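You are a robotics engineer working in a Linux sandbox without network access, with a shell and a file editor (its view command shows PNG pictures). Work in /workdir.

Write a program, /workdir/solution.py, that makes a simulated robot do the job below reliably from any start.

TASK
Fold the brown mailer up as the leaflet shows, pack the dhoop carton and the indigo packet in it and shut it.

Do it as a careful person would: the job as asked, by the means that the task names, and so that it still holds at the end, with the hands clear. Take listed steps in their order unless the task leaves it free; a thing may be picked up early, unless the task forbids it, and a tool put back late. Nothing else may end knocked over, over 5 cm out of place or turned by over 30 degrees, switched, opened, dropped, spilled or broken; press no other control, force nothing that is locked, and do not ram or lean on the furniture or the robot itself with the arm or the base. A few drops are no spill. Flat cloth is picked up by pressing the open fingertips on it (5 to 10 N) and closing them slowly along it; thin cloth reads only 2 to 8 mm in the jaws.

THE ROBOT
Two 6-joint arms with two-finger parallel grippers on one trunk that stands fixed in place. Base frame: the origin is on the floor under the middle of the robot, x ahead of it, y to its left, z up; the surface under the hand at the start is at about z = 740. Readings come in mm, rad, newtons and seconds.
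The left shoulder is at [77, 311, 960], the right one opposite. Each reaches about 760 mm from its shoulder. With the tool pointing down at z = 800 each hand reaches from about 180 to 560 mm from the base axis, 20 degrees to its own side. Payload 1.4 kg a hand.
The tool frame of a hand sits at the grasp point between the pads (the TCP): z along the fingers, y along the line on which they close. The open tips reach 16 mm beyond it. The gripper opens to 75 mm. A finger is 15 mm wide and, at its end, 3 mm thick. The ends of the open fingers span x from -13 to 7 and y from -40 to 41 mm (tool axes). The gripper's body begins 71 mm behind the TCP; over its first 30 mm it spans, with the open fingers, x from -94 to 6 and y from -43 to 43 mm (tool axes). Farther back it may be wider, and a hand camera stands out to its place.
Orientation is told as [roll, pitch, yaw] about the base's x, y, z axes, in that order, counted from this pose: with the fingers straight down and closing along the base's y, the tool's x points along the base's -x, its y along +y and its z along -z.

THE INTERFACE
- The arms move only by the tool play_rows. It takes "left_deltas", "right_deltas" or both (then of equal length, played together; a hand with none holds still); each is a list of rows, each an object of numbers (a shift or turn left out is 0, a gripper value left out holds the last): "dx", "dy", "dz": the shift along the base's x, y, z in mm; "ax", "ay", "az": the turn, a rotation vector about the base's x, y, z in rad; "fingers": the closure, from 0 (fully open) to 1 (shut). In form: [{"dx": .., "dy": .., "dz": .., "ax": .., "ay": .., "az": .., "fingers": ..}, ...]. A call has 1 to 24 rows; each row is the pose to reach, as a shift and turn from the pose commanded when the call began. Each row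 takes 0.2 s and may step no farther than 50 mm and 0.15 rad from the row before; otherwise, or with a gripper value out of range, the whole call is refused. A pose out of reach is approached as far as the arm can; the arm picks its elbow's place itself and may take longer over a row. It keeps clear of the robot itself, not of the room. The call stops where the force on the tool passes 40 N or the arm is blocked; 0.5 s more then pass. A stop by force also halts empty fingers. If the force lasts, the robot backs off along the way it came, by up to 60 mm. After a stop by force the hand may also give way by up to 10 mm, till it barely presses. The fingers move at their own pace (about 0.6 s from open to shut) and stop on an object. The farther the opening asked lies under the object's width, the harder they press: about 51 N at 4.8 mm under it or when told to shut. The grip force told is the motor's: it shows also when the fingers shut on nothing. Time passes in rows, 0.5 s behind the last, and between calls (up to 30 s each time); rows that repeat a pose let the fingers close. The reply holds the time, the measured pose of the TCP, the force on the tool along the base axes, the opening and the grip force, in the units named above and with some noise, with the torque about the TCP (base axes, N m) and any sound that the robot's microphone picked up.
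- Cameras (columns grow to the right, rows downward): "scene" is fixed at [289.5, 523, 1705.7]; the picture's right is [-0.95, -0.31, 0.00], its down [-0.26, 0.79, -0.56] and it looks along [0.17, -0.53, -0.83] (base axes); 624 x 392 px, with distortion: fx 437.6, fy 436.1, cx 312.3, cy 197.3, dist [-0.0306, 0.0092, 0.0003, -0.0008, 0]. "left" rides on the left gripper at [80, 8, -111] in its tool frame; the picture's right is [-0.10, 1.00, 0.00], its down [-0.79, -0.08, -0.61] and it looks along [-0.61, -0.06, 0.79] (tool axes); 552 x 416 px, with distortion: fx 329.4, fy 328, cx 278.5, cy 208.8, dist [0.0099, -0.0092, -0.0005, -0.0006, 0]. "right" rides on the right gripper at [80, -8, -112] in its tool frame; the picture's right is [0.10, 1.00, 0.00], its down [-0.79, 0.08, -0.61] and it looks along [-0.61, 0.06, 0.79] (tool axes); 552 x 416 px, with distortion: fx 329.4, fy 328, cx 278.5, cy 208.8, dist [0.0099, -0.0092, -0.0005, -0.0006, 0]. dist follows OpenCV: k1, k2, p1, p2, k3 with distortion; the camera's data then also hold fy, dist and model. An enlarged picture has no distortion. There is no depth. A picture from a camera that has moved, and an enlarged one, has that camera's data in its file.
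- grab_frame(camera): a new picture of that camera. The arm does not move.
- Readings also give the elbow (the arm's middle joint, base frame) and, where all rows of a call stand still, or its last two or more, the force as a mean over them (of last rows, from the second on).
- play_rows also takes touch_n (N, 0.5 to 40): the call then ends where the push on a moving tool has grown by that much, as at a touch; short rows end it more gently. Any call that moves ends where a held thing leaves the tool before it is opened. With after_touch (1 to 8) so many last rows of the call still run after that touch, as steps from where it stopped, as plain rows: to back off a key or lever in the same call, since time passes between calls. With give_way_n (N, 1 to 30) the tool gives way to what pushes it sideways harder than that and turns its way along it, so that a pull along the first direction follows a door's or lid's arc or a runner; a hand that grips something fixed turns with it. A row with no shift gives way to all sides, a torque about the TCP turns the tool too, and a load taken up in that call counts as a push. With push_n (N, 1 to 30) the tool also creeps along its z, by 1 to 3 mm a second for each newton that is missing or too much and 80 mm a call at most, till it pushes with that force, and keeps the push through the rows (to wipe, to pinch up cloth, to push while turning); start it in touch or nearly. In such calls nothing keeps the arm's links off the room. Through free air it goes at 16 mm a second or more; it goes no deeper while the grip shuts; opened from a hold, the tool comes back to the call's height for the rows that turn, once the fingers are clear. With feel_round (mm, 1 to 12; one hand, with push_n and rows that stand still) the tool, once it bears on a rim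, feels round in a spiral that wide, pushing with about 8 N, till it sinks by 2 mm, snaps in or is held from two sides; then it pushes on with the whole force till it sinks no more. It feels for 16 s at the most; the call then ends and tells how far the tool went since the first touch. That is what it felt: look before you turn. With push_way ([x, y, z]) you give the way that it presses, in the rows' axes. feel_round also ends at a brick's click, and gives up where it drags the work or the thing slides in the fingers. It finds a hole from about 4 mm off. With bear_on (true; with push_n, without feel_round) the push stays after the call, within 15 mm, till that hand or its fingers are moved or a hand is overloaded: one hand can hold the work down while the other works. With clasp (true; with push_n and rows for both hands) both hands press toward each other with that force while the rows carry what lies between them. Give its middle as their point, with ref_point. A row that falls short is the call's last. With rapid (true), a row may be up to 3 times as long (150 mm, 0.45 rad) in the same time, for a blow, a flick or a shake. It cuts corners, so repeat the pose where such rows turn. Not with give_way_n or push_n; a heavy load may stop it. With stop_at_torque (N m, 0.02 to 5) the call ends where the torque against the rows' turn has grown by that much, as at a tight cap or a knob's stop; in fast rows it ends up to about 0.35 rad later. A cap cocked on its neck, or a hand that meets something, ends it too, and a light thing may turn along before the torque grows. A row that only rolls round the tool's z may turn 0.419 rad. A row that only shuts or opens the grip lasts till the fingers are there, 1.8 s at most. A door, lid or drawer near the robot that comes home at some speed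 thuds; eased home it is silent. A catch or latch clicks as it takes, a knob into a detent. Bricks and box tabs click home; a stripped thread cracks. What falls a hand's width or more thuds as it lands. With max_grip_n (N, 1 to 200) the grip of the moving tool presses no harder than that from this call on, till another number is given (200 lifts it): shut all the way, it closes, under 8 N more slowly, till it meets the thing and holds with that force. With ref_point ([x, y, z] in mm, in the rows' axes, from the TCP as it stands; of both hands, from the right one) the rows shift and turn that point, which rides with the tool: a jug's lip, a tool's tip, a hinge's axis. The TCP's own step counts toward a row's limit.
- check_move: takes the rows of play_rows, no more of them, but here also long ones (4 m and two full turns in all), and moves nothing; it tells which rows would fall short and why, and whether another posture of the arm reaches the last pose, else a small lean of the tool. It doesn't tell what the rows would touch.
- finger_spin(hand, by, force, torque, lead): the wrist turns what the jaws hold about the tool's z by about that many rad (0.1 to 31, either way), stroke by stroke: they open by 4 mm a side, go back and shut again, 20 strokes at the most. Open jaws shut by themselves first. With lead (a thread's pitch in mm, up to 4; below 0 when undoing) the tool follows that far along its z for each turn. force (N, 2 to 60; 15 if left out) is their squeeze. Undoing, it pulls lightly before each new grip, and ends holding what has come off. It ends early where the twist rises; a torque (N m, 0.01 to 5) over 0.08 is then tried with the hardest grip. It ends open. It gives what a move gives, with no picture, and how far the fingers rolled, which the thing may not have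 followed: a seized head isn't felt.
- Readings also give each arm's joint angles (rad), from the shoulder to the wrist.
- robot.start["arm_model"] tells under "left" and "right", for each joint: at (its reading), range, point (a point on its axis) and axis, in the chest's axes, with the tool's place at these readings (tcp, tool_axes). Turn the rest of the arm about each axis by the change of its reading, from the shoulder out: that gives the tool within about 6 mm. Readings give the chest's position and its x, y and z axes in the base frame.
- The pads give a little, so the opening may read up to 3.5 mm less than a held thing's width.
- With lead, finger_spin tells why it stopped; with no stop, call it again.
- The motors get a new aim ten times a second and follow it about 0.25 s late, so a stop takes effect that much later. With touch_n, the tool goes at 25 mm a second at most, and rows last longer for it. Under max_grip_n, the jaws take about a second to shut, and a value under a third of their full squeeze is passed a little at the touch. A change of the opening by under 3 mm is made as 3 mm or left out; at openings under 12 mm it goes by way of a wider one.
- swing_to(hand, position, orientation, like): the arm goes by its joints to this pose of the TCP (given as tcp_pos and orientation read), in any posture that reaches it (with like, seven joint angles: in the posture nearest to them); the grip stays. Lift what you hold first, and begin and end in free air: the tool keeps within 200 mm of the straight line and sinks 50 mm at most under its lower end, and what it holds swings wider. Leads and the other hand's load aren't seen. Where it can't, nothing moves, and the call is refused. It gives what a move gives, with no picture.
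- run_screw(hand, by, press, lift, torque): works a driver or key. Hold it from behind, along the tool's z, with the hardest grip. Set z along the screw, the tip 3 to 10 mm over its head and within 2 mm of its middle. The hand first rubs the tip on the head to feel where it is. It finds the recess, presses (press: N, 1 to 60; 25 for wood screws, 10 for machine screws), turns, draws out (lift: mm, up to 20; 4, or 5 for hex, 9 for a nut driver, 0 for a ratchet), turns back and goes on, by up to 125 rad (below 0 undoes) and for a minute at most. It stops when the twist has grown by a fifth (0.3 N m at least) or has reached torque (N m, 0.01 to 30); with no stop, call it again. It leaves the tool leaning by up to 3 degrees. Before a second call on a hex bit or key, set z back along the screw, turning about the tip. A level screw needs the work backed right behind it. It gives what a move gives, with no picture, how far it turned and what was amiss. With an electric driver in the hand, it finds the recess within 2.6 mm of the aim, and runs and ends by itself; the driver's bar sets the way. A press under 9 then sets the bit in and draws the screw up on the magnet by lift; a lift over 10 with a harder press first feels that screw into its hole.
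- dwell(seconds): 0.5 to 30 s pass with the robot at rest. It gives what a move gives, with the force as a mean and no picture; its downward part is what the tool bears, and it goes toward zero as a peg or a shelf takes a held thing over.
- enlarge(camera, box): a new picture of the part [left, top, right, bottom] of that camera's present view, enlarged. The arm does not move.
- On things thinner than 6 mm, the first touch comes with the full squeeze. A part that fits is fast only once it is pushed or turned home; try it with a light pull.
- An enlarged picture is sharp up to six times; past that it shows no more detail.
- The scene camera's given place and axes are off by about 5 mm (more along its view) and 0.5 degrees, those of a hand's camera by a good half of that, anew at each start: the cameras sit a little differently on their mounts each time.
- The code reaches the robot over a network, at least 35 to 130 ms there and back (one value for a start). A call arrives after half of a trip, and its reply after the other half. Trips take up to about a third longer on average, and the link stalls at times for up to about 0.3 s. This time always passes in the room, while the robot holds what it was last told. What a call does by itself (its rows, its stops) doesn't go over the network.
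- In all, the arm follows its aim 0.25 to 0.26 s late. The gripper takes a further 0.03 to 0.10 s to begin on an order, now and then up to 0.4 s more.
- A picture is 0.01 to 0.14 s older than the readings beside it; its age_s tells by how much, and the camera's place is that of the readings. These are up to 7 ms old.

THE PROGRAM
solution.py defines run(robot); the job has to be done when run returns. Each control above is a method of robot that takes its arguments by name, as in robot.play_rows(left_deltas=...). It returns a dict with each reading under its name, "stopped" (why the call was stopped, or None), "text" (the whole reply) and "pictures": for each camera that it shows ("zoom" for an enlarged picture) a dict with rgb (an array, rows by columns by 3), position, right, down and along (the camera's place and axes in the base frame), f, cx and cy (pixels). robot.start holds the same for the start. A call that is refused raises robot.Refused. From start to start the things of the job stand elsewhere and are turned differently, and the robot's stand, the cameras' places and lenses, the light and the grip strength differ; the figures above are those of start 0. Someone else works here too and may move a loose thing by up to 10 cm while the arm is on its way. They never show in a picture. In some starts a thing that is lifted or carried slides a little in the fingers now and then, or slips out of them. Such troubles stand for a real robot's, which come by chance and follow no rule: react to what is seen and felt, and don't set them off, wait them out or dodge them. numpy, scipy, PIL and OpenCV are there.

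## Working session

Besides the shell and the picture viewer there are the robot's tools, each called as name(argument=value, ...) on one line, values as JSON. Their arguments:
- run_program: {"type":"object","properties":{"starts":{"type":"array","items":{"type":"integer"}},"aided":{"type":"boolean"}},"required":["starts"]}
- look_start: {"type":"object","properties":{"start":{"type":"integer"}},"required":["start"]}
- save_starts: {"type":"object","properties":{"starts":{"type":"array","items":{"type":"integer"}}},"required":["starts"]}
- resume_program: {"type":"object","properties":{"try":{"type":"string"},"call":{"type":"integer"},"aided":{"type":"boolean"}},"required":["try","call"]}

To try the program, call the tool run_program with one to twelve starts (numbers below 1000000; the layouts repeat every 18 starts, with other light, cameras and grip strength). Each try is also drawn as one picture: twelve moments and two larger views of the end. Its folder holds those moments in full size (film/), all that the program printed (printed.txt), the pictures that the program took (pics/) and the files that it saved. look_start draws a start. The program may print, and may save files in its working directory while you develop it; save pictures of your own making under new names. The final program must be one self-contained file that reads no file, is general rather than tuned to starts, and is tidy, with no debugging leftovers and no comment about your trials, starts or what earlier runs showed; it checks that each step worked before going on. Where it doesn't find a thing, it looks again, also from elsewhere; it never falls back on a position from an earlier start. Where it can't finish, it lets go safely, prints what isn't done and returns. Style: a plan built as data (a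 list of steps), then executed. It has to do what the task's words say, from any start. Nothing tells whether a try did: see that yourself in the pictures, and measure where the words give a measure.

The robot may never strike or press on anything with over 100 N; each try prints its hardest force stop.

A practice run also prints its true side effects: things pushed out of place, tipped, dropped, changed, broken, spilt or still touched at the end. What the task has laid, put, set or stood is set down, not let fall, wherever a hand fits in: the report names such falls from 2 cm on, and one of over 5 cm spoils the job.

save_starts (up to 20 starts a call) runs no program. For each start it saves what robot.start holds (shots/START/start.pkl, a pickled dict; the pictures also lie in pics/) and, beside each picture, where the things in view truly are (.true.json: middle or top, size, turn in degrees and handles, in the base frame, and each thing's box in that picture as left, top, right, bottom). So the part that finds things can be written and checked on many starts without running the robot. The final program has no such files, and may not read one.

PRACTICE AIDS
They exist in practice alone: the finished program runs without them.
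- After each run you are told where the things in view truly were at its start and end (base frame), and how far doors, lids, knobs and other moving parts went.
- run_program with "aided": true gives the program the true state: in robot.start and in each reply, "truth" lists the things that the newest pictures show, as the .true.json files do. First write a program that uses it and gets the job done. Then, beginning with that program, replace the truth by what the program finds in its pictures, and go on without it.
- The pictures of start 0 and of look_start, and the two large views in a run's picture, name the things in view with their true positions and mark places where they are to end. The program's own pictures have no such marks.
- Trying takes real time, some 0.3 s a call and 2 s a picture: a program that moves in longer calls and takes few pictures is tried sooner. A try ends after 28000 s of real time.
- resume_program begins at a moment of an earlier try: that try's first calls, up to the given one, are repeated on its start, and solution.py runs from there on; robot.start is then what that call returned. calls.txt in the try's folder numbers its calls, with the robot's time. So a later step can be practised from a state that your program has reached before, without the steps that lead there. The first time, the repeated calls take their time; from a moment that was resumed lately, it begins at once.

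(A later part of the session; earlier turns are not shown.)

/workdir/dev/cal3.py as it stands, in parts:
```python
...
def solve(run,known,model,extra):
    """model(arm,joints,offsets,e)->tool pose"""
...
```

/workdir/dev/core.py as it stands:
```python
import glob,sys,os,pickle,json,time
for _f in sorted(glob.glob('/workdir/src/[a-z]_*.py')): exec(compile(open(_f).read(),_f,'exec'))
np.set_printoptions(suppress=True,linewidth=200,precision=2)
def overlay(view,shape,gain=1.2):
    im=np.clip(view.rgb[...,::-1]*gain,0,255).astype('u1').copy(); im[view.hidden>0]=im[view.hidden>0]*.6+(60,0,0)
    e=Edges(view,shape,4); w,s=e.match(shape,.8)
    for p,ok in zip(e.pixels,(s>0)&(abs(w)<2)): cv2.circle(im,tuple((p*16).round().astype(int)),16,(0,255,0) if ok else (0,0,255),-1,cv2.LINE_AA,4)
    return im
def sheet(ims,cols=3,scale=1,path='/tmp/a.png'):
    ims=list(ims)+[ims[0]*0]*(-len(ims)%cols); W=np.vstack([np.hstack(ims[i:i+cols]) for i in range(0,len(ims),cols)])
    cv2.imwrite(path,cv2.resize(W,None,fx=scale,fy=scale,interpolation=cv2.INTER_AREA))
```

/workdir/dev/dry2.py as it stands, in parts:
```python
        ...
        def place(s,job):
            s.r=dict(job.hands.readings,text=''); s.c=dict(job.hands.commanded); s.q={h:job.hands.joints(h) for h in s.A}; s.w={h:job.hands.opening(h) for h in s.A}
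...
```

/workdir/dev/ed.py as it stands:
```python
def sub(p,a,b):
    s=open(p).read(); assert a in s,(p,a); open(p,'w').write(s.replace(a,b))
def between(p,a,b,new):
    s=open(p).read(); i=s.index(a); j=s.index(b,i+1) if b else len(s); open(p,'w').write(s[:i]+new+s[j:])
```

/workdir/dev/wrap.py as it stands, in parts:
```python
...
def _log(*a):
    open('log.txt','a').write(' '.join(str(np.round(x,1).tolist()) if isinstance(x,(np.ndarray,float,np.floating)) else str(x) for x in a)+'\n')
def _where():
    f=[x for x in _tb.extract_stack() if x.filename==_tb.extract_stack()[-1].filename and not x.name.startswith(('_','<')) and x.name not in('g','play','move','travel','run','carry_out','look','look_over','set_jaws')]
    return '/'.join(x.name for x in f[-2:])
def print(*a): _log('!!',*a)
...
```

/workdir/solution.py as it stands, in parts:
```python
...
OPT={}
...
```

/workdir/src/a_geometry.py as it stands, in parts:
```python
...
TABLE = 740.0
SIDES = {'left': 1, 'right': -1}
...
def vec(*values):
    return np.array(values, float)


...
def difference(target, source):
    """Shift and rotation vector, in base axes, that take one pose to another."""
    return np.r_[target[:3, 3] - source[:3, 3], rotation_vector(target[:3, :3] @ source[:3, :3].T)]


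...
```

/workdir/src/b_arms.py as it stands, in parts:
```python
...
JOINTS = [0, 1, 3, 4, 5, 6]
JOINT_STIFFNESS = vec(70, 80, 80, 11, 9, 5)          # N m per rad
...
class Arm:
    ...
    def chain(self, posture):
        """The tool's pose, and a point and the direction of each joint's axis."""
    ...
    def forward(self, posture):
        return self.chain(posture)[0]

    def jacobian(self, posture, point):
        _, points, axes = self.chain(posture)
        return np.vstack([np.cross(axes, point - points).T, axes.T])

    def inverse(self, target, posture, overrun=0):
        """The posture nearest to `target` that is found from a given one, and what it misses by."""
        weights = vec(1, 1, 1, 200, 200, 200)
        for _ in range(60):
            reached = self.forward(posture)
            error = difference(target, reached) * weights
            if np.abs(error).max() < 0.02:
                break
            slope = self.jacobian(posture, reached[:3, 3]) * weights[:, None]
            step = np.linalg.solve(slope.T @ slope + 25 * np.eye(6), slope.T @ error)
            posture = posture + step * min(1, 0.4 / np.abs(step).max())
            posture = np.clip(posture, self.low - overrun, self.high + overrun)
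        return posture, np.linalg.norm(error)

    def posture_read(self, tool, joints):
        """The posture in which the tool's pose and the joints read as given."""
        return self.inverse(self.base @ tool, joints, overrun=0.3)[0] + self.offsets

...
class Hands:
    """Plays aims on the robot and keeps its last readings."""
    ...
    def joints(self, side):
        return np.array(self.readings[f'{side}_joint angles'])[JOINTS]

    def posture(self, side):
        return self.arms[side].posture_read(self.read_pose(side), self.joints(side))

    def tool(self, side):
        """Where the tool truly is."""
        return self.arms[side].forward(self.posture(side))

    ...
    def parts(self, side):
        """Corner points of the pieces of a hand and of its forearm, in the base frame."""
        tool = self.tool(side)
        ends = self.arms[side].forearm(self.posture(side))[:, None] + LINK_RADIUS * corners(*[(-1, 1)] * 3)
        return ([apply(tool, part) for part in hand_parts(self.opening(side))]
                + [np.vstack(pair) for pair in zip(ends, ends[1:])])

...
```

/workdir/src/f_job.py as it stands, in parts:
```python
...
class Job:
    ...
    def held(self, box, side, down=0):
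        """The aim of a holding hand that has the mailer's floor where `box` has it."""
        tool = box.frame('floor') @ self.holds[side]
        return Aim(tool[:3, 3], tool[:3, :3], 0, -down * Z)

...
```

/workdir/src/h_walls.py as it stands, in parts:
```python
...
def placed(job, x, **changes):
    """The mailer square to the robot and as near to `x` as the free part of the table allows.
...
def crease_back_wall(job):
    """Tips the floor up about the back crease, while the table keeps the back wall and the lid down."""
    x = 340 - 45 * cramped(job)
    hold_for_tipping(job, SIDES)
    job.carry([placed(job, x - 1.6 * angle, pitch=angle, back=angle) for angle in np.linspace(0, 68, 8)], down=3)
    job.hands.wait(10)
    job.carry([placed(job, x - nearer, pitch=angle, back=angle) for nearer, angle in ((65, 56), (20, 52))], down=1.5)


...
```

```bash
cd /workdir; for s in 37 39 40; do echo "##### $s"; ./short_log 103_start$s 0 60 | grep -v "^ item\|^ cal\|see that" | cut -c1-230; done; for s in 64 65 50 36 38; do echo "## $s"; grep -h '!!\|CRASH' runs/103_start$s/log.txt | cut -c1-200; done
```

```text
##### 37
== find the blank call 0 t=0 real 0
== raise the side flaps call 65 t=110 real 112
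 look 68 raise_side_flaps q0.95 err[-0.9 1.0 0.0] 332,98,-0 y-13.4 
 look 71 raise_side_flaps q0.88 err[-0.1 0.6 0.1] 332,98,-0 y-13.4 
 look 78 raise_side_flaps q0.95 err[-1.3 0.4 -0.0] 330,107,0 y-17.0 li=24 ri=8
!! raise the side flaps: it did not work
 look 85 take_stock q0.96 err[-2.0 1.2 -0.0] 330,107,0 y-17.0 li=24(-4) ri=8
 look 88 raise_side_flaps q0.96 err[-1.8 0.9 -0.0] 330,107,0 y-17.0 lt=0(+3) li=24(-4) ri=8
 look 91 raise_side_flaps q0.80 err[-1.3 0.7 -0.0] 330,107,0 y-17.1 lt=0(+4) li=24(-5) ri=8(-3)
 look 98 raise_side_flaps q0.96 err[-2.0 -0.4 0.0] 327,138,0 y-16.8 lt=1(+3) li=25(-3) rt=4(-5) ri=12(+4)
== bring the blank to the work place call 98 t=154 real 168
 look 107 bring_to_place q0.95 err[-1.1 -0.4 0.1] 343,20,0 y-0.5 lt=2 li=29 rt=2 ri=20
== crease the back wall call 107 t=171 real 198
== fold up the front wall call 113 t=195 real 242
!! fold up the front wall: the left hand holds 0.0 mm
 look 127 take_stock FAILED err[6.5 -8.6 -14.6] 330,7,0 y14.6 p31 F=-6(+3) B=31(+15) lt=2 li=34 rt=4(-4) ri=37(+29)
!! fold up the front wall: the mailer is not to be made out
 look 134 take_stock FAILED err[6.5 -8.6 -14.6] 330,7,0 y14.6 p31 F=-6(+3) B=31(+15) lt=2 li=34 rt=4(-4) ri=37(+29)
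!! fold up the front wall: the mailer is not to be made out
!! Not done: fold up the front wall; fold up the back wall; fold in the left back ear; fold in the left front ear; fold in the right back ear; fold in
end real 309
##### 39
== find the blank call 0 t=0 real 0
== raise the side flaps call 44 t=75 real 79
 look 47 raise_side_flaps q0.95 err[1.4 -1.1 0.3] 452,93,-0 y24.1 
 look 50 raise_side_flaps q0.89 err[0.6 -1.4 0.2] 452,93,-0 y24.1 
 look 57 raise_side_flaps q0.95 err[1.4 -1.7 0.4] 452,90,0 y24.9 li=24(+3) ri=16
== bring the blank to the work place call 57 t=95 real 105
 look 66 bring_to_place q0.85 err[0.7 -2.2 0.5] 391,7,0 y0.5 li=30(+7) ri=29(+4)
== crease the back wall call 66 t=111 real 131
  >> 70 play_once stopped in row 15 (left hand): the force on the tool passed its limit at 40 N (the readings are from after the stop); the commanded 
!! crease the back wall: stopped in row 15 (left hand): the force on the tool passed its limit at 40 N (the readings are from after the stop); the com
 look 81 take_stock FAILED err[44.1 21.4 11.9] 345,-8,1 y-10.9 p27 B=27(-27) li=33(+33) ri=32(+34)
!! crease the back wall: the mailer is not to be made out
 look 88 take_stock q0.57 err[0.9 -1.2 0.1] 345,-8,1 y-10.9 p27 B=27(-28) lo=1(+17) lt=1(-23) li=33 ro=1(+10) ri=32(+25)
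!! crease the back wall: the right hand holds 0.0 mm
!! Not done: crease the back wall; fold up the front wall; fold up the back wall; fold in the left back ear; fold in the left front ear; fold in the r
end real 212
##### 40
== find the blank call 0 t=0 real 0
== raise the side flaps call 65 t=106 real 111
 look 68 raise_side_flaps q0.95 err[1.0 0.2 -0.1] 353,71,-0 y-18.7 
 look 71 raise_side_flaps q0.85 err[0.7 0.7 -0.1] 353,71,-0 y-18.8 
 look 78 raise_side_flaps q0.94 err[0.4 0.4 0.3] 351,73,0 y-21.5 li=18 ri=12
== bring the blank to the work place call 78 t=125 real 135
 look 87 bring_to_place q0.95 err[0.5 -1.3 0.0] 348,21,0 y-1.7 lt=2 li=32(+5) ri=13(+3)
== crease the back wall call 87 t=140 real 160
== fold up the front wall call 93 t=163 real 208
 look 107 fold_front_wall q0.63 err[-0.1 -6.0 0.4] 338,23,0 y-0.6 F=83 B=27 li=32(+4) ri=60(+5)
== fold up the back wall call 107 t=200 real 287
 look 123 fold_back_wall q0.96 err[1.5 -1.3 0.2] 338,17,0 y1.9 F=82 ri=31
!! fold up the back wall: it did not work
 look 130 take_stock q0.87 err[0.4 -0.4 0.2] 338,17,0 y1.9 F=82 li=32 ri=31(-4)
 look 149 fold_back_wall q0.97 err[1.8 -0.8 0.0] 338,19,-0 y3.9 F=82 B=39 ri=37(-3)
!! fold up the back wall: it did not work
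 look 156 take_stock q0.92 err[0.6 -0.5 0.1] 338,19,-0 y3.9 F=82 li=31(-4) ro=0(+3) ri=37(-4)
 look 175 fold_back_wall q0.96 err[1.5 -0.9 -0.0] 341,20,-0 y5.1 F=82 B=38 ri=37(-3)
!! fold up the back wall: it did not work
!! Not done: fold up the back wall; fold in the left back ear; fold in the left front ear; fold in the right back ear; fold in the right front ear; fo
end real 580
## 64
## 65
!! pack the dhoop carton: the left hand holds 0.0 mm
## 50
## 36
## 38
```

```bash
cd /workdir; cat ev; ./ev 103_start40 78 93 | cut -c1-220; grep '^ cal' runs/103_start{40,37,39}/log.txt | cut -c1-330
```

```text
#!/usr/bin/env python3
"""./ev run from to side : recorded readings"""
import sys,glob,pickle,types,numpy as np
d=glob.glob('/workdir/runs/'+sys.argv[1]+'*')[-1]; f=open(d+'/events.pkl','rb'); a,b=int(sys.argv[2]),int(sys.argv[3])
while f.peek(1):
    c,k,v=pickle.load(f)
    if a<=c<=b and isinstance(v,dict):
        print(c,'t%.1f'%v['clock'],*[f"{h[0]} {np.round(v[h+'_tcp_pos']).astype(int).tolist()} F{np.round(v[h+'_ft_force']).astype(int).tolist()} w{v[h+'_width']} g{v[h+'_grip_force']:.0f}".replace(', ',',') for h in sys.argv[4:] or('left','right')],(v['stopped'] or '')[:60])
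79 t127.9 l [442,298,810] F[-2,0,1] w38.0 g0 r [265,-156,802] F[1,0,1] w38.0 g0 
80 t129.8 l [430,267,767] F[2,3,1] w38.0 g1 r [274,-117,764] F[0,-2,4] w38.2 g1 
81 t131.9 l [429,257,781] F[3,5,5] w2.1 g50 r [272,-109,782] F[-2,-8,7] w4.4 g50 
82 t134.3 l [351,203,781] F[4,7,7] w2.1 g50 r [335,-190,795] F[-2,-3,5] w2.9 g50 
83 t135.7 l [338,198,766] F[-1,1,3] w38.2 g0 r [342,-198,769] F[-2,0,0] w37.8 g0 
84 t137.3 l [338,239,817] F[-5,-2,-1] w38.2 g0 r [340,-238,818] F[0,1,-2] w37.8 g0 
85 t139.9 l [310,96,945] F[0,0,-1] w75.0 g0 r [312,-98,948] F[1,0,0] w75.0 g0 
88 t142.9 l [355,254,824] F[-1,0,0] w38.0 g0 r [345,-226,804] F[0,0,1] w37.8 g0 
89 t144.7 l [355,218,770] F[1,0,0] w38.0 g0 r [347,-181,765] F[0,0,2] w37.8 g1 
90 t146.9 l [354,213,772] F[1,3,0] w2.1 g50 r [351,-155,793] F[-2,-4,12] w2.1 g50 
91 t150.7 l [305,188,805] F[-2,2,4] w2.1 g50 r [311,-180,819] F[2,-1,7] w2.1 g51 
92 t161.3 l [305,188,805] F[-3,1,3] w2.1 g50 r [311,-180,819] F[1,-1,7] w2.1 g50 
93 t162.6 l [367,185,813] F[-4,1,2] w2.1 g50 r [364,-181,822] F[-4,0,4] w2.1 g50 
runs/103_start40/log.txt: cal 17 [1.2, 1.8, 1.6, 1.8, 2.9, 1.5, 1.6, 2.6, 1.9, 1.3, 1.6, 1.7, 2.7, 3.4, 3.0, 2.1, 1.4] {'left': [-0.4, -0.4, 0.6, -0.8, -0.3, -2.3], 'right': [-0.3, 0.3, 0.5, -1.4, -0.6, 2.7]} 354,71,0 y-18.8 p0 r0 
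runs/103_start37/log.txt: cal 18 [2.0, 1.6, 1.8, 1.9, 2.3, 2.1, 2.5, 5.0, 0.8, 1.3, 1.5, 1.3, 2.3, 2.0, 3.3, 1.8, 1.4, 1.6] {'left': [-0.6, -0.4, 1.3, -1.7, -1.1, 1.0], 'right': [-0.1, 0.3, 0.3, -0.7, 0.1, -1.6]} 331,99,0 y-13.4 p0 r0 
runs/103_start39/log.txt: cal 17 [2.5, 1.7, 1.3, 2.5, 2.0, 2.5, 2.2, 1.8, 0.6, 2.4, 2.6, 1.7, 2.5, 2.9, 2.3, 2.2, 2.1] {'left': [-0.6, -0.5, 1.4, 3.4, -1.2, 1.8], 'right': [-0.4, 0.3, 0.4, 3.7, -1.1, -1.2]} 453,92,0 y24.5 p0 r0 
```

View /workdir/runs/103_start40/film.png

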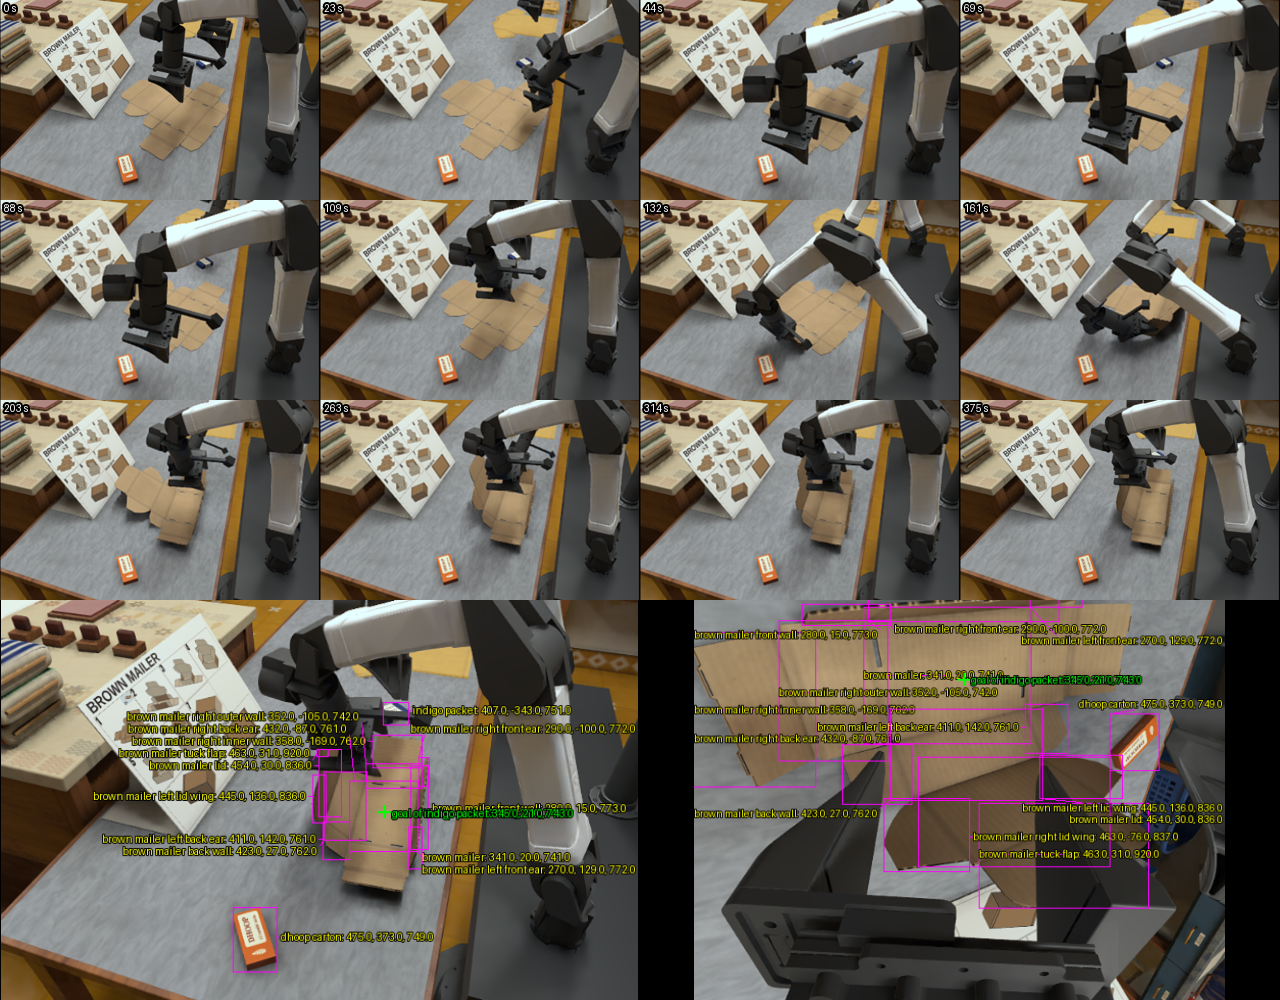

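```bash
cd /workdir; ./ev 103_start39 66 72 | cut -c1-220; for d in runs/088* runs/094* runs/103*; do echo $d $(grep -h 'look.*raise_side_flaps' $d/log.txt | sed -n '3p' | sed 's/.*\] //') '|' $(grep -h 'look.*bring_to_place' $d/log.txt | head -1| sed 's/.*\] //'); done | sed 's/([^)]*)//g; s/runs.//'
```

```text
67 t114.1 l [387,243,824] F[1,-2,0] w37.9 g0 r [396,-236,823] F[2,1,0] w37.9 g0 
68 t115.8 l [391,201,772] F[1,0,1] w37.9 g0 r [399,-192,776] F[0,0,2] w37.9 g0 
69 t118.0 l [391,183,784] F[1,2,2] w2.1 g57 r [398,-173,789] F[1,-1,2] w2.1 g58 
70 t121.7 l [350,178,799] F[2,1,0] w2.1 g57 r [350,-182,798] F[3,0,-1] w2.1 g57 stopped in row 15 (left hand): the force on the tool passed 
71 t122.7 l [350,178,799] F[1,1,1] w2.1 g57 r [350,-182,797] F[2,-1,0] w2.1 g57 
72 t124.0 l [350,178,799] F[1,0,2] w2.0 g57 r [350,-182,797] F[-1,-2,0] w24.1 g0 
088_start27 347,33,0 y-21.0 p-0 r-0 li=22 ri=16 | 341,5,0 y-1.1 p-0 r-0 lfe=1 lt=2 li=27 ro=1 ri=29
088_start28 | 340,-62,0 y-1.1 p-0 r0 lo=1 lt=2 li=27 ro=1 ri=38
088_start29 268,-95,0 y16.1 p-0 r-0 li=17 ri=31 | 293,-57,0 y0.6 p-0 r-0 lt=2 li=28 rt=2 ri=31
088_start30 |
088_start31 399,55,0 y12.1 p0 r0 li=32 ri=18 | 354,14,0 y0.4 p-0 r-0 lt=2 li=32 ri=28
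088_start32 310,-0,0 y21.6 p0 r-0 li=26 ri=32 | 330,-1,0 y0.0 p-0 r0 li=28 rt=2 ri=32
094_start33 324,23,0 y25.5 p0 r0 li=29 ri=19 | 344,7,0 y1.0 p-0 r0 li=29 ri=29
094_start34 359,-11,0 y33.5 p-0 r0 li=19 ri=20 | 346,6,0 y-0.1 p-0 r-0 lt=2 li=28 rt=2 ri=28
094_start35 379,67,0 y-33.5 p-0 r-0 li=22 ri=10 | 342,11,0 y-1.2 p-0 r0 lt=3 li=30 rt=3 ri=30
094_start46 332,-90,0 y-30.8 p-0 r0 li=16 ri=40 | 346,-65,0 y-0.7 p-0 r-0 li=29 ri=40
094_start47 267,-96,0 y16.8 p0 r0 li=11 ri=29 | 292,-60,-0 y1.0 p0 r0 lt=2 li=28 rt=2 ri=29
094_start48 366,195,0 y30.5 p0 r0 li=48 ri=5 | 354,23,0 y2.3 p-0 r-0 F=1 lbe=1 lo=1 li=48 rbe=1 ro=1 rt=4 ri=26
103_start36 410,-30,0 y-21.2 p0 r-0 li=14 ri=24 | 359,-27,0 y-0.4 p-0 r0 li=28 ri=28
103_start37 330,107,0 y-17.0 p-0 r0 li=24 ri=8 | 343,20,0 y-0.5 p0 r0 lt=2 li=29 rfe=1 rbe=1 rt=2 ri=20
103_start38 343,44,0 y7.9 p0 r-0 li=34 ri=26 | 339,6,0 y0.6 p-0 r-0 lt=2 li=34 ri=29
103_start39 452,90,0 y24.9 p0 r0 li=24 ri=16 | 391,7,0 y0.5 p-0 r-0 li=30 ri=29
103_start40 351,73,0 y-21.5 p0 r-0 li=18 ri=12 | 348,21,0 y-1.7 p-0 r-0 lt=2 li=32 ri=13
103_start50 308,2,0 y21.8 p0 r0 li=24 ri=28 | 333,0,0 y0.4 p-0 r0 lt=2 li=28 rt=2 ri=29
103_start64 328,-99,0 y-31.4 p-0 r-0 li=17 ri=44 | 346,-68,0 y-0.6 p-0 r-0 lt=2 li=28 rt=2 ri=44
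103_start65 268,-95,0 y16.7 p-0 r-0 lt=2 li=25 ri=27 | 293,-51,0 y0.1 p-0 r-0 lt=3 li=27 rt=2 ri=29
```

View /workdir/runs/103_start39/film.png

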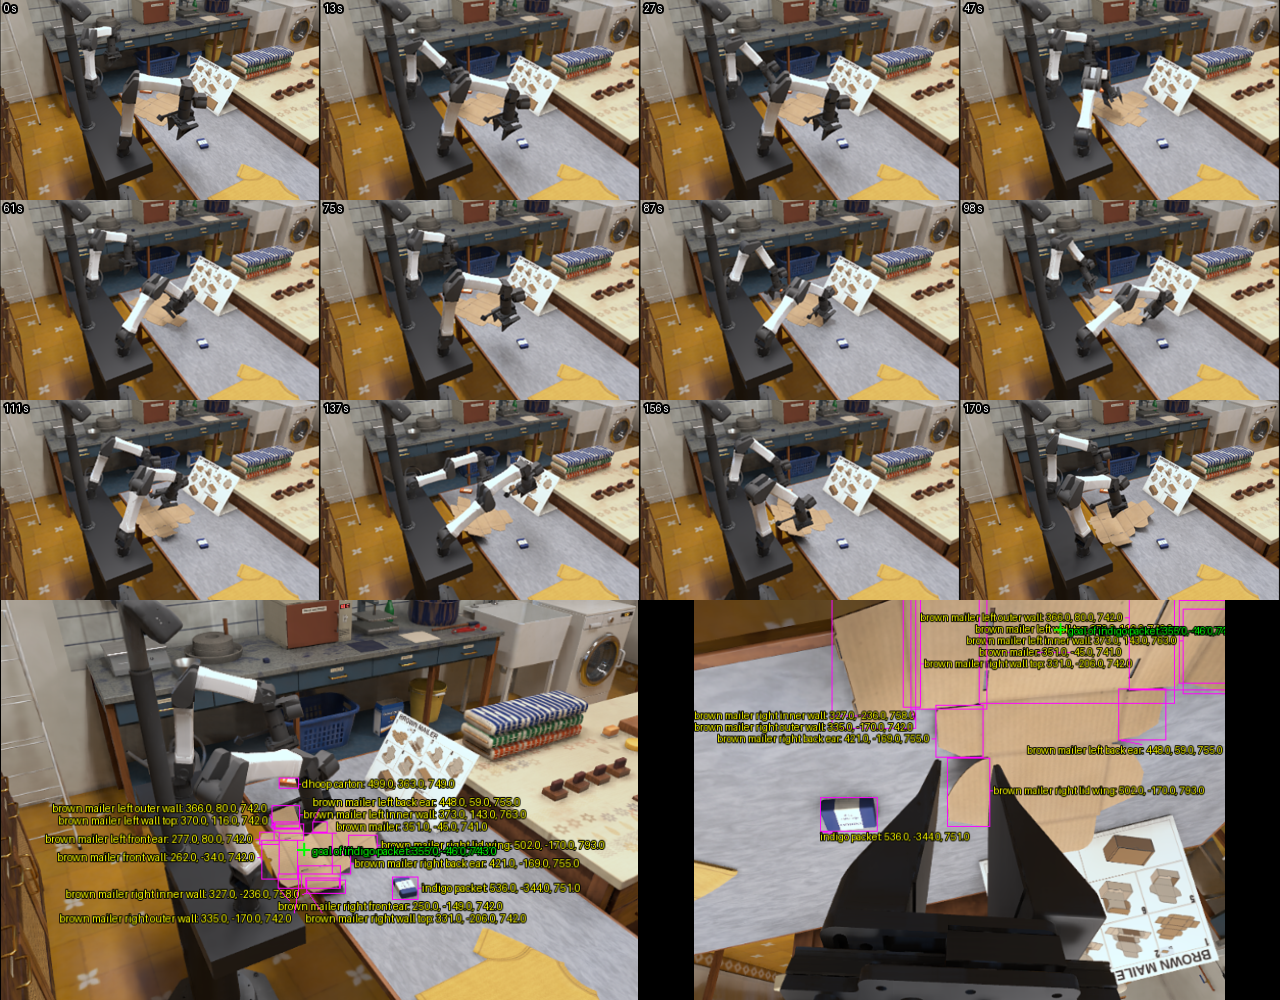

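```bash
cd /workdir; cat > /tmp/c.py <<'E'
import sys; sys.path.insert(0,'dev')
import pickle,io,types,numpy as np,glob
from core import *
import core
def load(run,name):
    st=[m for k,m in pickle.load(open(run+'/state.pkl','rb')).items() if name in k][0]
    class U(pickle.Unpickler):
        def find_class(s,m,n): return getattr(core,n) if m=='sol' else super().find_class(m,n)
        def persistent_load(s,p): return None
    return U(io.BytesIO(st['job'])).load()[0]
def events(run):
    f=open(run+'/events.pkl','rb'); ev=[]
    while f.peek(1): ev.append(pickle.load(f))
    return ev
if __name__=='__main__':
  for run in sorted(glob.glob('runs/103*')):
    job=load(run,'crease the back'); st=[m for k,m in pickle.load(open(run+'/state.pkl','rb')).items() if 'crease the back' in k][0]
    v=[v for c,k,v in events(run) if c==st['calls']+4][0]; job.hands.readings=v
    out=[]
    for s in SIDES:
        P=job.hands.parts(s); z=[p[:,2].min()-TABLE for p in P]; T=job.hands.tool(s)
        out.append(f"{s[0]} tcp{T[:3,3].round().tolist()} z{np.round(z[5:]).astype(int).tolist()} F{np.round(v[s+'_ft_force']).astype(int).tolist()} j{np.degrees(job.hands.joints(s)).round().astype(int).tolist()}")
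    print(run[-2:],*out,sep='\n   ')
E
python3 /tmp/c.py | sed 's/\.0//g; s/, /,/g'; cp /tmp/c.py dev/st.py
```

```text
36
   l tcp[324,166,808] z[47,24,31,23,24,58,119,153,59,59] F[-1,1,8] j[9,67,69,92,61,10]
   r tcp[325,-198,808] z[42,31,25,24,25,59,120,153,59,59] F[1,0,6] j[3,63,78,85,62,10]
37
   l tcp[303,186,809] z[45,22,27,21,22,55,118,144,51,51] F[-2,1,4] j[8,64,78,87,64,10]
   r tcp[314,-180,814] z[47,34,29,28,29,63,125,153,60,60] F[1,-1,6] j[7,63,77,87,62,14]
38
   l tcp[317,183,809] z[48,27,33,25,27,61,122,156,63,63] F[1,2,6] j[7,60,84,79,63,16]
   r tcp[324,-182,809] z[44,34,27,26,27,61,122,159,65,65] F[10,-2,10] j[5,67,69,94,60,13]
39
   l tcp[360,180,812] z[54,32,39,31,32,66,127,165,71,71] F[2,1,0] j[7,64,72,83,62,10]
   r tcp[358,-183,806] z[42,32,26,25,26,60,120,157,63,63] F[3,0,-1] j[7,65,71,84,63,13]
40
   l tcp[304,187,805] z[42,20,25,18,20,53,115,144,51,51] F[-2,2,4] j[7,63,81,85,63,12]
   r tcp[309,-180,816] z[47,34,28,27,28,61,124,151,58,58] F[2,-1,7] j[7,62,79,87,60,9]
50
   l tcp[302,182,808] z[44,21,27,20,21,54,117,144,51,51] F[1,0,4] j[6,62,82,85,59,11]
   r tcp[300,-183,807] z[39,25,20,19,20,53,115,142,49,49] F[-1,0,4] j[7,63,81,85,63,17]
64
   l tcp[310,132,808] z[45,22,28,21,22,56,117,151,57,57] F[-3,0,6] j[15,63,78,82,57,17]
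   r tcp[305,-231,802] z[35,22,17,16,17,50,112,139,46,46] F[-2,0,2] j[0,62,84,82,68,7]
65
   l tcp[269,131,810] z[40,14,20,13,14,46,110,129,37,37] F[0,2,5] j[15,61,88,81,53,15]
   r tcp[265,-232,806] z[31,15,10,9,10,41,106,119,29,29] F[-1,0,4] j[-1,60,94,79,67,5]
```

```bash
cd /workdir; cat dev/stop_on_trouble.py; cat > dev/split.py <<'E'

_play1=Hands.play
def _split(s,stations,step,rest,**k):
    if OPT.get('in','') not in _where() or _REPLAY: return _play1(s,stations,step,rest,**k)
    n=len(next(iter(stations.values())))
    for i in range(n):
        try: _play1(s,{h:p[i:i+1] for h,p in stations.items()},step,rest if i==n-1 else 0,**k)
        finally:
            if OPT.get('joints'): _log('      j',*[np.degrees(s.joints(h)).round().astype(int) for h in stations])
Hands.play=_split
E
./b "runs/103_start39:crease the back" spy=2 moves=1 joints=1 in=carry "stop=front wall" +dev/split.py +dev/stop_on_trouble.py
```

```text
def take_stock(job,step): raise _Stop
resume runs/103_start39 66 crease the back wall
```

run_program(starts=[])

```text
refused: 1 to 12 whole numbers below 1000000
```

resume_program(try="runs/103_start39", call=66, aided=true)

```text
start 39: the program ran to its end; ended at 139 s after 25 calls; force stops 0; side effects: order box right inner is still touched; order box left inner is still touched; picture: runs/104_start39/film.png
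truly, at the start (base frame, mm): brown mailer middle [452.0, 93.0, 741.0], turned -66.0 degrees; dhoop carton middle [499.0, 363.0, 749.0], turned -39.0 degrees; brown mailer inside top [455.0, 94.0, 743.0], turned -66.0 degrees; indigo packet middle [536.0, -344.0, 751.0], turned -102.0 degrees; brown mailer left inner wall middle [371.0, 273.0, 741.0], turned to 0.0 degrees (shut 90.0, open 0.0); brown mailer left wall top middle [386.0, 241.0, 741.0], turned to 0.0 degrees (shut 90.0, open 0.0); brown mailer left outer wall middle [400.0, 208.0, 741.0], turned to -0.0 degrees (shut 90.0, open 0.0); brown mailer left front ear middle [325.0, 162.0, 741.0], turned to -0.0 degrees (shut 90.0, open 0.0); brown mailer left back ear middle [485.0, 234.0, 741.0], turned to 0.0 degrees (shut 90.0, open 0.0)
truly, at the end (base frame, mm): brown mailer middle [336.0, 1.0, 787.0], turned -91.0 degrees; dhoop carton middle [499.0, 363.0, 749.0], turned -39.0 degrees; brown mailer inside top [339.0, 1.0, 784.0], turned -91.0 degrees; indigo packet middle [536.0, -344.0, 751.0], turned -102.0 degrees; brown mailer left inner wall middle [364.0, 179.0, 805.0], turned to 58.1 degrees (shut 90.0, open 0.0); brown mailer right inner wall middle [358.0, -177.0, 807.0], turned to 57.3 degrees (shut 90.0, open 0.0); brown mailer left wall top middle [340.0, 163.0, 788.0], turned to 6.1 degrees (shut 90.0, open 0.0); brown mailer right wall top middle [335.0, -161.0, 789.0], turned to 7.0 degrees (shut 90.0, open 0.0); brown mailer left outer wall middle [339.0, 127.0, 787.0], turned to 0.8 degrees (shut 90.0, open 0.0); brown mailer right outer wall middle [334.0, -125.0, 788.0], turned to 2.4 degrees (shut 90.0, open 0.0); brown mailer right back ear middle [399.0, -115.0, 742.0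], turned to 0.4 degrees (shut 90.0, open 0.0); brown mailer left back ear middle [403.0, 115.0, 742.0], turned to 0.1 degrees (shut 90.0, open 0.0); brown mailer left front ear middle [285.0, 117.0, 857.0], turned to 0.0 degrees (shut 90.0, open 0.0); brown mailer right lid wing middle [488.0, -108.0, 742.0], turned to 0.2 degrees (shut 90.0, open 0.0); brown mailer back wall middle [403.0, 0.0, 742.0], turned to 52.0 degrees (shut 90.0, open 0.0); brown mailer front wall middle [282.0, 2.0, 857.0], turned to 1.1 degrees (shut 90.0, open 0.0)
truly, parts that move: brown mailer left inner wall turns from 90 (shut) to 0 (open) degrees: 0 at the start, 0 to 64.7 on the way, 58.1 at the end; brown mailer left wall top turns from 90 (shut) to 0 (open) degrees: 0 at the start, -0.3 to 9.8 on the way, 6.1 at the end; brown mailer left outer wall turns from 90 (shut) to 0 (open) degrees: -0 at the start, -5.5 to 0.8 on the way, 0.8 at the end; brown mailer left front ear turns from 90 (shut) to 0 (open) degrees: -0 at the start, -0 to -0 on the way, 0 at the end; brown mailer left back ear turns from 90 (shut) to 0 (open) degrees: 0 at the start, 0 to 0.1 on the way, 0.1 at the end; brown mailer front wall turns from 90 (shut) to 0 (open) degrees: 0 at the start, 0 to 1.1 on the way, 1.1 at the end; brown mailer back wall turns from 90 (shut) to 0 (open) degrees: -0 at the start, -0.2 to 52 on the way, 52 at the end; brown mailer right front ear turns from 90 (shut) to 0 (open) degrees: -0 at the start, -0 to 0.2 on the way, 0.2 at the end
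```

```bash
cd /workdir; ./sm 104 | sed 's/ l[oti]=[-0-9]*//g'
```

```text
== crease the back wall call 66 t=111 real 0
71 carry l [4,174,26] e [6,-2,8] F [2,4,5] w2.0 g57 r [1,-178,28] e [9,7,9] F [4,-1,2] w2.1 g56 | 388,5,-0 y-0.1 p-0 r0 rt=8 ri=57
j [9, 24, 129, 3, 71, 14] [9, 24, 129, 3, 70, 17]
73 carry l [-25,173,33] e [13,-4,5] F [-3,0,2] w2.0 g57 r [-29,-179,33] e [15,6,6] F [1,0,1] w2.1 g57 | 356,3,-0 y-0.5 p7 r-0 rt=8 ri=57
j [10, 23, 129, 12, 70, 15] [9, 23, 128, 12, 69, 17]
75 carry l [-54,172,40] e [11,-5,5] F [-5,1,3] w2.1 g56 r [-60,-179,40] e [11,5,5] F [3,2,0] w2.1 g57 | 321,3,2 y-0.7 p16 r0 ro=-2 rt=9 ri=58
j [10, 24, 126, 23, 69, 15] [9, 23, 126, 23, 68, 18]
77 carry l [-57,172,46] e [13,-4,5] F [-3,0,3] w2.1 g57 r [-64,-179,45] e [13,5,5] F [-4,1,2] w2.1 g57 | 313,2,5 y-0.7 p24 r-0 ro=-4 rt=9 ri=61
j [10, 29, 117, 34, 67, 14] [9, 29, 118, 34, 67, 17]
79 carry l [-60,172,51] e [16,-4,7] F [-5,0,6] w2.1 g57 r [-67,-179,49] e [16,4,5] F [-3,2,3] w2.1 g57 | 304,2,5 y-0.9 p33 r0 ro=-5 rt=9 ri=62
j [9, 36, 109, 45, 65, 13] [8, 35, 109, 45, 66, 17]
81 carry l [-58,172,56] e [10,-4,10] F [-1,0,4] w2.1 g57 r [-65,-179,53] e [10,4,7] F [-5,-1,6] w2.1 g57 | 298,2,5 y-0.8 p43 r-0 ro=-6 rt=8 ri=63
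j [8, 45, 97, 58, 64, 12] [8, 45, 97, 59, 64, 15]
83 carry l [-52,171,59] e [7,-4,13] F [-4,0,4] w2.1 g57 r [-59,-179,55] e [6,3,9] F [-4,0,5] w2.1 g57 | 294,2,4 y-1.0 p54 r0 ro=-6 rt=8 ri=64
j [8, 56, 84, 72, 63, 11] [7, 56, 84, 72, 64, 14]
85 carry l [-42,170,59] e [1,-3,24] F [-24,5,22] w2.2 g57 r [-47,-179,54] e [-1,2,22] F [-19,-4,18] w2.1 g57 | 295,2,3 y-0.6 p63 r0 ro=-4 rt=6 ri=64
j [7, 64, 72, 82, 62, 10] [7, 65, 70, 83, 63, 13]
89 carry l [48,175,61] e [-2,-3,7] F [8,1,0] w2.1 g57 r [48,-176,56] e [-2,1,3] F [5,-2,-1] w2.0 g57 | 273,1,1 y-0.8 p57 r-0 rt=6 ri=60
j [8, 54, 87, 71, 63, 11] [7, 54, 87, 72, 63, 14]
91 carry l [88,175,60] e [-2,-3,8] F [3,0,2] w2.0 g57 r [87,-176,57] e [-3,1,5] F [-6,-1,2] w2.0 g57 | 314,1,1 y-1.1 p52 r0 ro=2 rt=7 ri=57
j [7, 58, 76, 74, 64, 11] [7, 57, 76, 74, 65, 14]
stopped
end real 59
```

```bash
cd /workdir; cat > /tmp/d.py <<'E'
import sys; sys.path.insert(0,'dev')
from st import *
for run in sorted(glob.glob('runs/103*')+glob.glob('runs/094*')+glob.glob('runs/088*')):
    try: job=load(run,'crease the back')
    except Exception as e: continue
    st=[m for k,m in pickle.load(open(run+'/state.pkl','rb')).items() if 'crease the back' in k][0]
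    ev=[(c,v) for c,k,v in events(run) if isinstance(v,dict) and st['calls']+3<c<=st['calls']+5]
    out=''
    for s in SIDES:
        a=job.hands.arms[s]; c,v=max(ev,key=lambda e:e[1][s+'_joint angles'][4]); j=np.degrees(np.array(v[s+'_joint angles'])[JOINTS]); o=np.degrees(a.offsets)
        out+=' %s j4 %.1f off %.1f sum %.1f F%s hi %.1f|'%(s[0],j[3],o[3],j[3]+o[3],np.round(v[s+'_ft_force']).astype(int).tolist(),np.degrees(a.high[3]))
    print(run[5:8],run[-2:],out)
E
python3 /tmp/d.py | sed 's/, /,/g'
```

```text
094 33  l j4 81.7 off 0.1 sum 81.8 F[0,2,5] hi 88.0| r j4 91.8 off -5.2 sum 86.5 F[-1,-1,10] hi 82.8|
094 34  l j4 85.5 off -1.4 sum 84.1 F[-2,0,3] hi 86.6| r j4 83.9 off -0.7 sum 83.2 F[-5,0,6] hi 87.3|
094 35  l j4 75.5 off 4.4 sum 79.9 F[-1,0,5] hi 88.0| r j4 84.7 off -0.3 sum 84.4 F[0,-2,4] hi 87.7|
094 46  l j4 82.0 off -0.4 sum 81.6 F[0,0,4] hi 87.6| r j4 82.3 off 0.9 sum 83.2 F[1,-2,1] hi 88.0|
094 47  l j4 80.9 off -0.8 sum 80.1 F[-1,0,3] hi 87.2| r j4 78.6 off 1.3 sum 79.9 F[-1,0,5] hi 88.0|
094 48  l j4 80.1 off 2.1 sum 82.2 F[1,1,6] hi 88.0| r j4 93.9 off -4.9 sum 89.0 F[3,-4,12] hi 83.1|
103 36  l j4 91.8 off -4.0 sum 87.8 F[-1,1,8] hi 84.0| r j4 85.3 off 0.2 sum 85.5 F[-1,0,6] hi 88.0|
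103 37  l j4 87.5 off -1.7 sum 85.8 F[-2,1,4] hi 86.3| r j4 87.5 off -0.7 sum 86.8 F[1,-1,6] hi 87.3|
103 38  l j4 79.2 off 1.6 sum 80.7 F[2,2,7] hi 88.0| r j4 93.7 off -5.9 sum 87.8 F[4,-3,10] hi 82.1|
103 39  l j4 82.5 off 3.4 sum 85.9 F[2,1,0] hi 88.0| r j4 83.6 off 3.7 sum 87.3 F[3,0,-1] hi 88.0|
103 40  l j4 84.6 off -0.8 sum 83.8 F[-3,1,3] hi 87.2| r j4 87.1 off -1.4 sum 85.7 F[2,-1,7] hi 86.6|
103 50  l j4 84.9 off -0.8 sum 84.1 F[1,0,4] hi 87.2| r j4 85.4 off -1.3 sum 84.1 F[-1,0,4] hi 86.7|
103 64  l j4 82.2 off -0.4 sum 81.8 F[1,0,5] hi 87.6| r j4 82.4 off 0.9 sum 83.3 F[-2,0,2] hi 88.0|
103 65  l j4 81.0 off -0.6 sum 80.4 F[0,0,5] hi 87.4| r j4 79.1 off 1.4 sum 80.5 F[-1,0,4] hi 88.0|
```

```bash
cd /workdir; cat > /tmp/d.py <<'E'
import sys; sys.path.insert(0,'dev')
from st import *
run='runs/104_start39'; job=load(run,'front wall'); h=job.hands
ev={c:v for c,k,v in events(run) if isinstance(v,dict)}
for c,angle in((81,68*5/7),(83,68*6/7),(85,68)):
  h.readings=ev[c]
  for s in SIDES:
    a=h.arms[s]; aim=job.held(placed(job,340-1.6*angle,pitch=angle,back=angle),s,3)
    p,miss=a.inverse(aim.pose,h.posture(s)); q=p+a.jacobian(p,aim.point)[:3].T@aim.force/1000/JOINT_STIFFNESS-a.offsets
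    print(c,s[0],'miss%.1f'%miss,'want',np.degrees(p).round(1),'cmd-read',np.degrees(q-h.joints(s)).round(1),'tq',ev[c][s+'_wrist_torque'],'elbow',ev[c][s+'_elbow'])
print(h.arms['left'].chain(h.posture('left'))[1].round())
E
python3 /tmp/d.py | sed 's/, /,/g'
```

```text
Traceback (most recent call last):
  File "/tmp/d.py", line 6, in <module>
    h.readings=ev[c]
               ~~^^^
KeyError: 81
```

```bash
cd /workdir; sed -i 's/((81,68\*5\/7),(83,68\*6\/7),(85,68))/((80,68*5\/7),(82,68*6\/7),(84,68))/' /tmp/d.py; python3 /tmp/d.py | sed 's/, /,/g'
```

```text
80 l miss0.0 want [ 7.8 45.8 98.9 64.4 62.9 14. ] cmd-read [ 0.2  1.7  0.7  0.3  1.5 -0.3] tq [-0.07,-0.01,0.05] elbow [265.1,270.9,1146.0]
80 r miss0.0 want [ 7.6 46.1 97.7 65.3 63.  13.7] cmd-read [ 0.4  1.4  0.3  0.8  1.2 -0.7] tq [0.06,-0.55,-0.11] elbow [264.8,-272.9,1147.0]
82 l miss0.0 want [ 7.2 56.3 85.6 77.4 62.1 12.7] cmd-read [ 0.1  1.8  0.6 -0.9  1.4 -0.4] tq [-0.08,-0.19,0.06] elbow [296.3,268.0,1108.9]
82 r miss0.0 want [ 7.1 56.7 84.3 78.4 62.3 12.5] cmd-read [ 0.2  1.4  0.3 -0.3  0.9 -0.6] tq [-0.05,-0.15,-0.12] elbow [296.2,-270.1,1108.9]
84 l miss15.2 want [ 6.8 67.6 71.  88.  61.6 11.4] cmd-read [ 0.4  4.3 -2.4 -0.8  1.9 -0.7] tq [-0.36,-2.93,-0.19] elbow [316.1,268.0,1074.0]
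84 r miss21.1 want [ 6.7 68.1 69.5 88.  61.7 11.2] cmd-read [ 0.3  3.2 -1.4 -2.1  1.1 -0.7] tq [0.27,-1.96,0.14] elbow [317.9,-268.8,1071.0]
[[  81.  302.  918.]
 [ 101.  299.  959.]
 [ 336.  273. 1075.]
 [ 545.  249.  935.]
 [ 523.  252.  854.]
 [ 471.  240.  859.]]
```

```bash
cd /workdir; ls runs/104_start39/pics | head -30; sed -n 84,86p runs/104_start39/calls.txt | cut -c1-200; python3 - <<'E'
from PIL import Image; import glob
f=sorted(glob.glob('runs/104_start39/pics/*scene.png'))
s=Image.new('RGB',(1200,480))
for k,p in enumerate((f[6],f[7])): s.paste(Image.open(p).crop((170,100,420,300)).resize((600,480),Image.LANCZOS),(600*k,0))
s.save('/tmp/s.png')
E
```

```text
083_right.json
083_right.png
090_scene.json
090_scene.png
092_scene.json
092_scene.png
094_scene.json
094_scene.png
096_scene.json
096_scene.png
098_scene.json
098_scene.png
100_scene.json
100_scene.png
102_scene.json
102_scene.png
104_scene.json
104_scene.png
107_scene.json
107_scene.png
109_scene.json
109_scene.png
111_scene.json
111_scene.png
84 126.0 s play_rows
85 126.1 s grab_frame
86 136.7 s dwell
```

View /tmp/s.png

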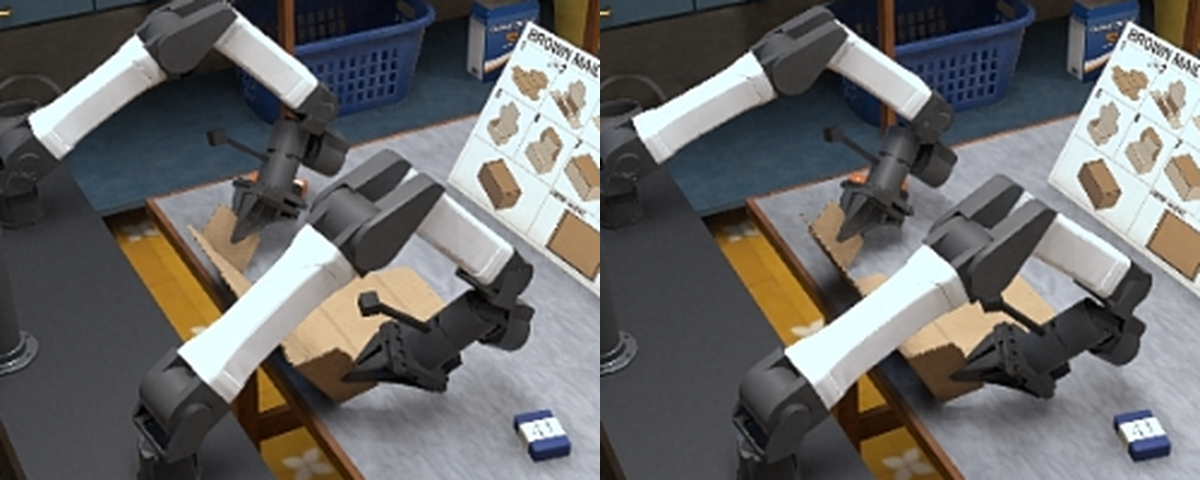

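```bash
cd /workdir; python3 - <<'E'
import sys; sys.path.insert(0,'dev')
from ed import *
between('src/b_arms.py','    def inverse(self','    def posture_read','''    def inverse(self, target, posture, overrun=0):
        """The posture nearest to `target` that is found from a given one, and what it misses by.
        Where a joint is at its end, the tool's turn gives way more than its place."""
        weights, low, high = vec(1, 1, 1, 100, 100, 100), self.low - overrun, self.high + overrun
        for _ in range(60):
            reached = self.forward(posture)
            error = difference(target, reached) * weights
            slope = self.jacobian(posture, reached[:3, 3]) * weights[:, None]
            slope *= np.where(error @ slope > 0, posture < high, posture > low)
            step = np.linalg.solve(slope.T @ slope + 25 * np.eye(6), slope.T @ error)
            if np.abs(step).max() < 5e-5:
                break
            posture = np.clip(posture + step * min(1, 0.4 / np.abs(step).max()), low, high)
        return posture, np.linalg.norm(error)

''')
sub('src/h_walls.py','np.linspace(0, 68, 8)','np.linspace(0, 66, 8)')
E
./b && time OMP_NUM_THREADS=1 python3 dev/dry2.py | cut -c1-200 | grep -v "put (" | tail -60;  ./b "runs/103_start40:raise the side" spy=2 moves=1 in=raise_side "stop=bring the blank" +dev/split.py +dev/stop_on_trouble.py
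```

```text
--- 0: 314 calls 
  fold up the front wall: [lim lj4 3]
--- 1: 301 calls 
  fold up the front wall: [lim lj4 1]
--- 2: 313 calls 
  fold up the front wall: [lim lj4 1]
--- 3: 287 calls 
  crease the back wall: [lim lj4 3] [lim rj4 3]
  fold up the front wall: [lim lj4 1]
--- 4: 300 calls 
  fold up the front wall: [lim lj4 1]
--- 5: 301 calls 
  fold up the front wall: [lim lj4 1]
--- 6: 308 calls 
--- 7: 300 calls 
  fold up the front wall: [lim lj4 3]
--- 8: 287 calls 
  fold up the front wall: [lim lj4 1]
--- 9: 313 calls 
  fold up the front wall: [lim lj4 1]
--- 10: 308 calls 
--- 11: 308 calls 
  raise the side flaps: [shelf l 5]
  fold up the front wall: [hand near dhoop 14] [lim lj4 0]
--- 12: 301 calls 
  fold up the front wall: [lim lj4 1]
--- 13: 300 calls 
  fold up the front wall: [lim lj4 1]
--- 14: 291 calls 
  raise the side flaps: [shelf l 8]
  fold up the front wall: [lim lj4 0]
--- 15: 288 calls 
  raise the side flaps: [shelf l 7]
  bring the blank to the work place: [hand near dhoop 0]
  fold up the front wall: [lim lj4 1]
--- 16: 314 calls 
  fold up the front wall: [lim lj4 2]
--- 17: 300 calls 
  fold up the front wall: [lim lj4 1]
resume runs/103_start40 65 raise the side flaps
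real	1m20.586s
user	2m36.270s
sys	0m0.905s
```

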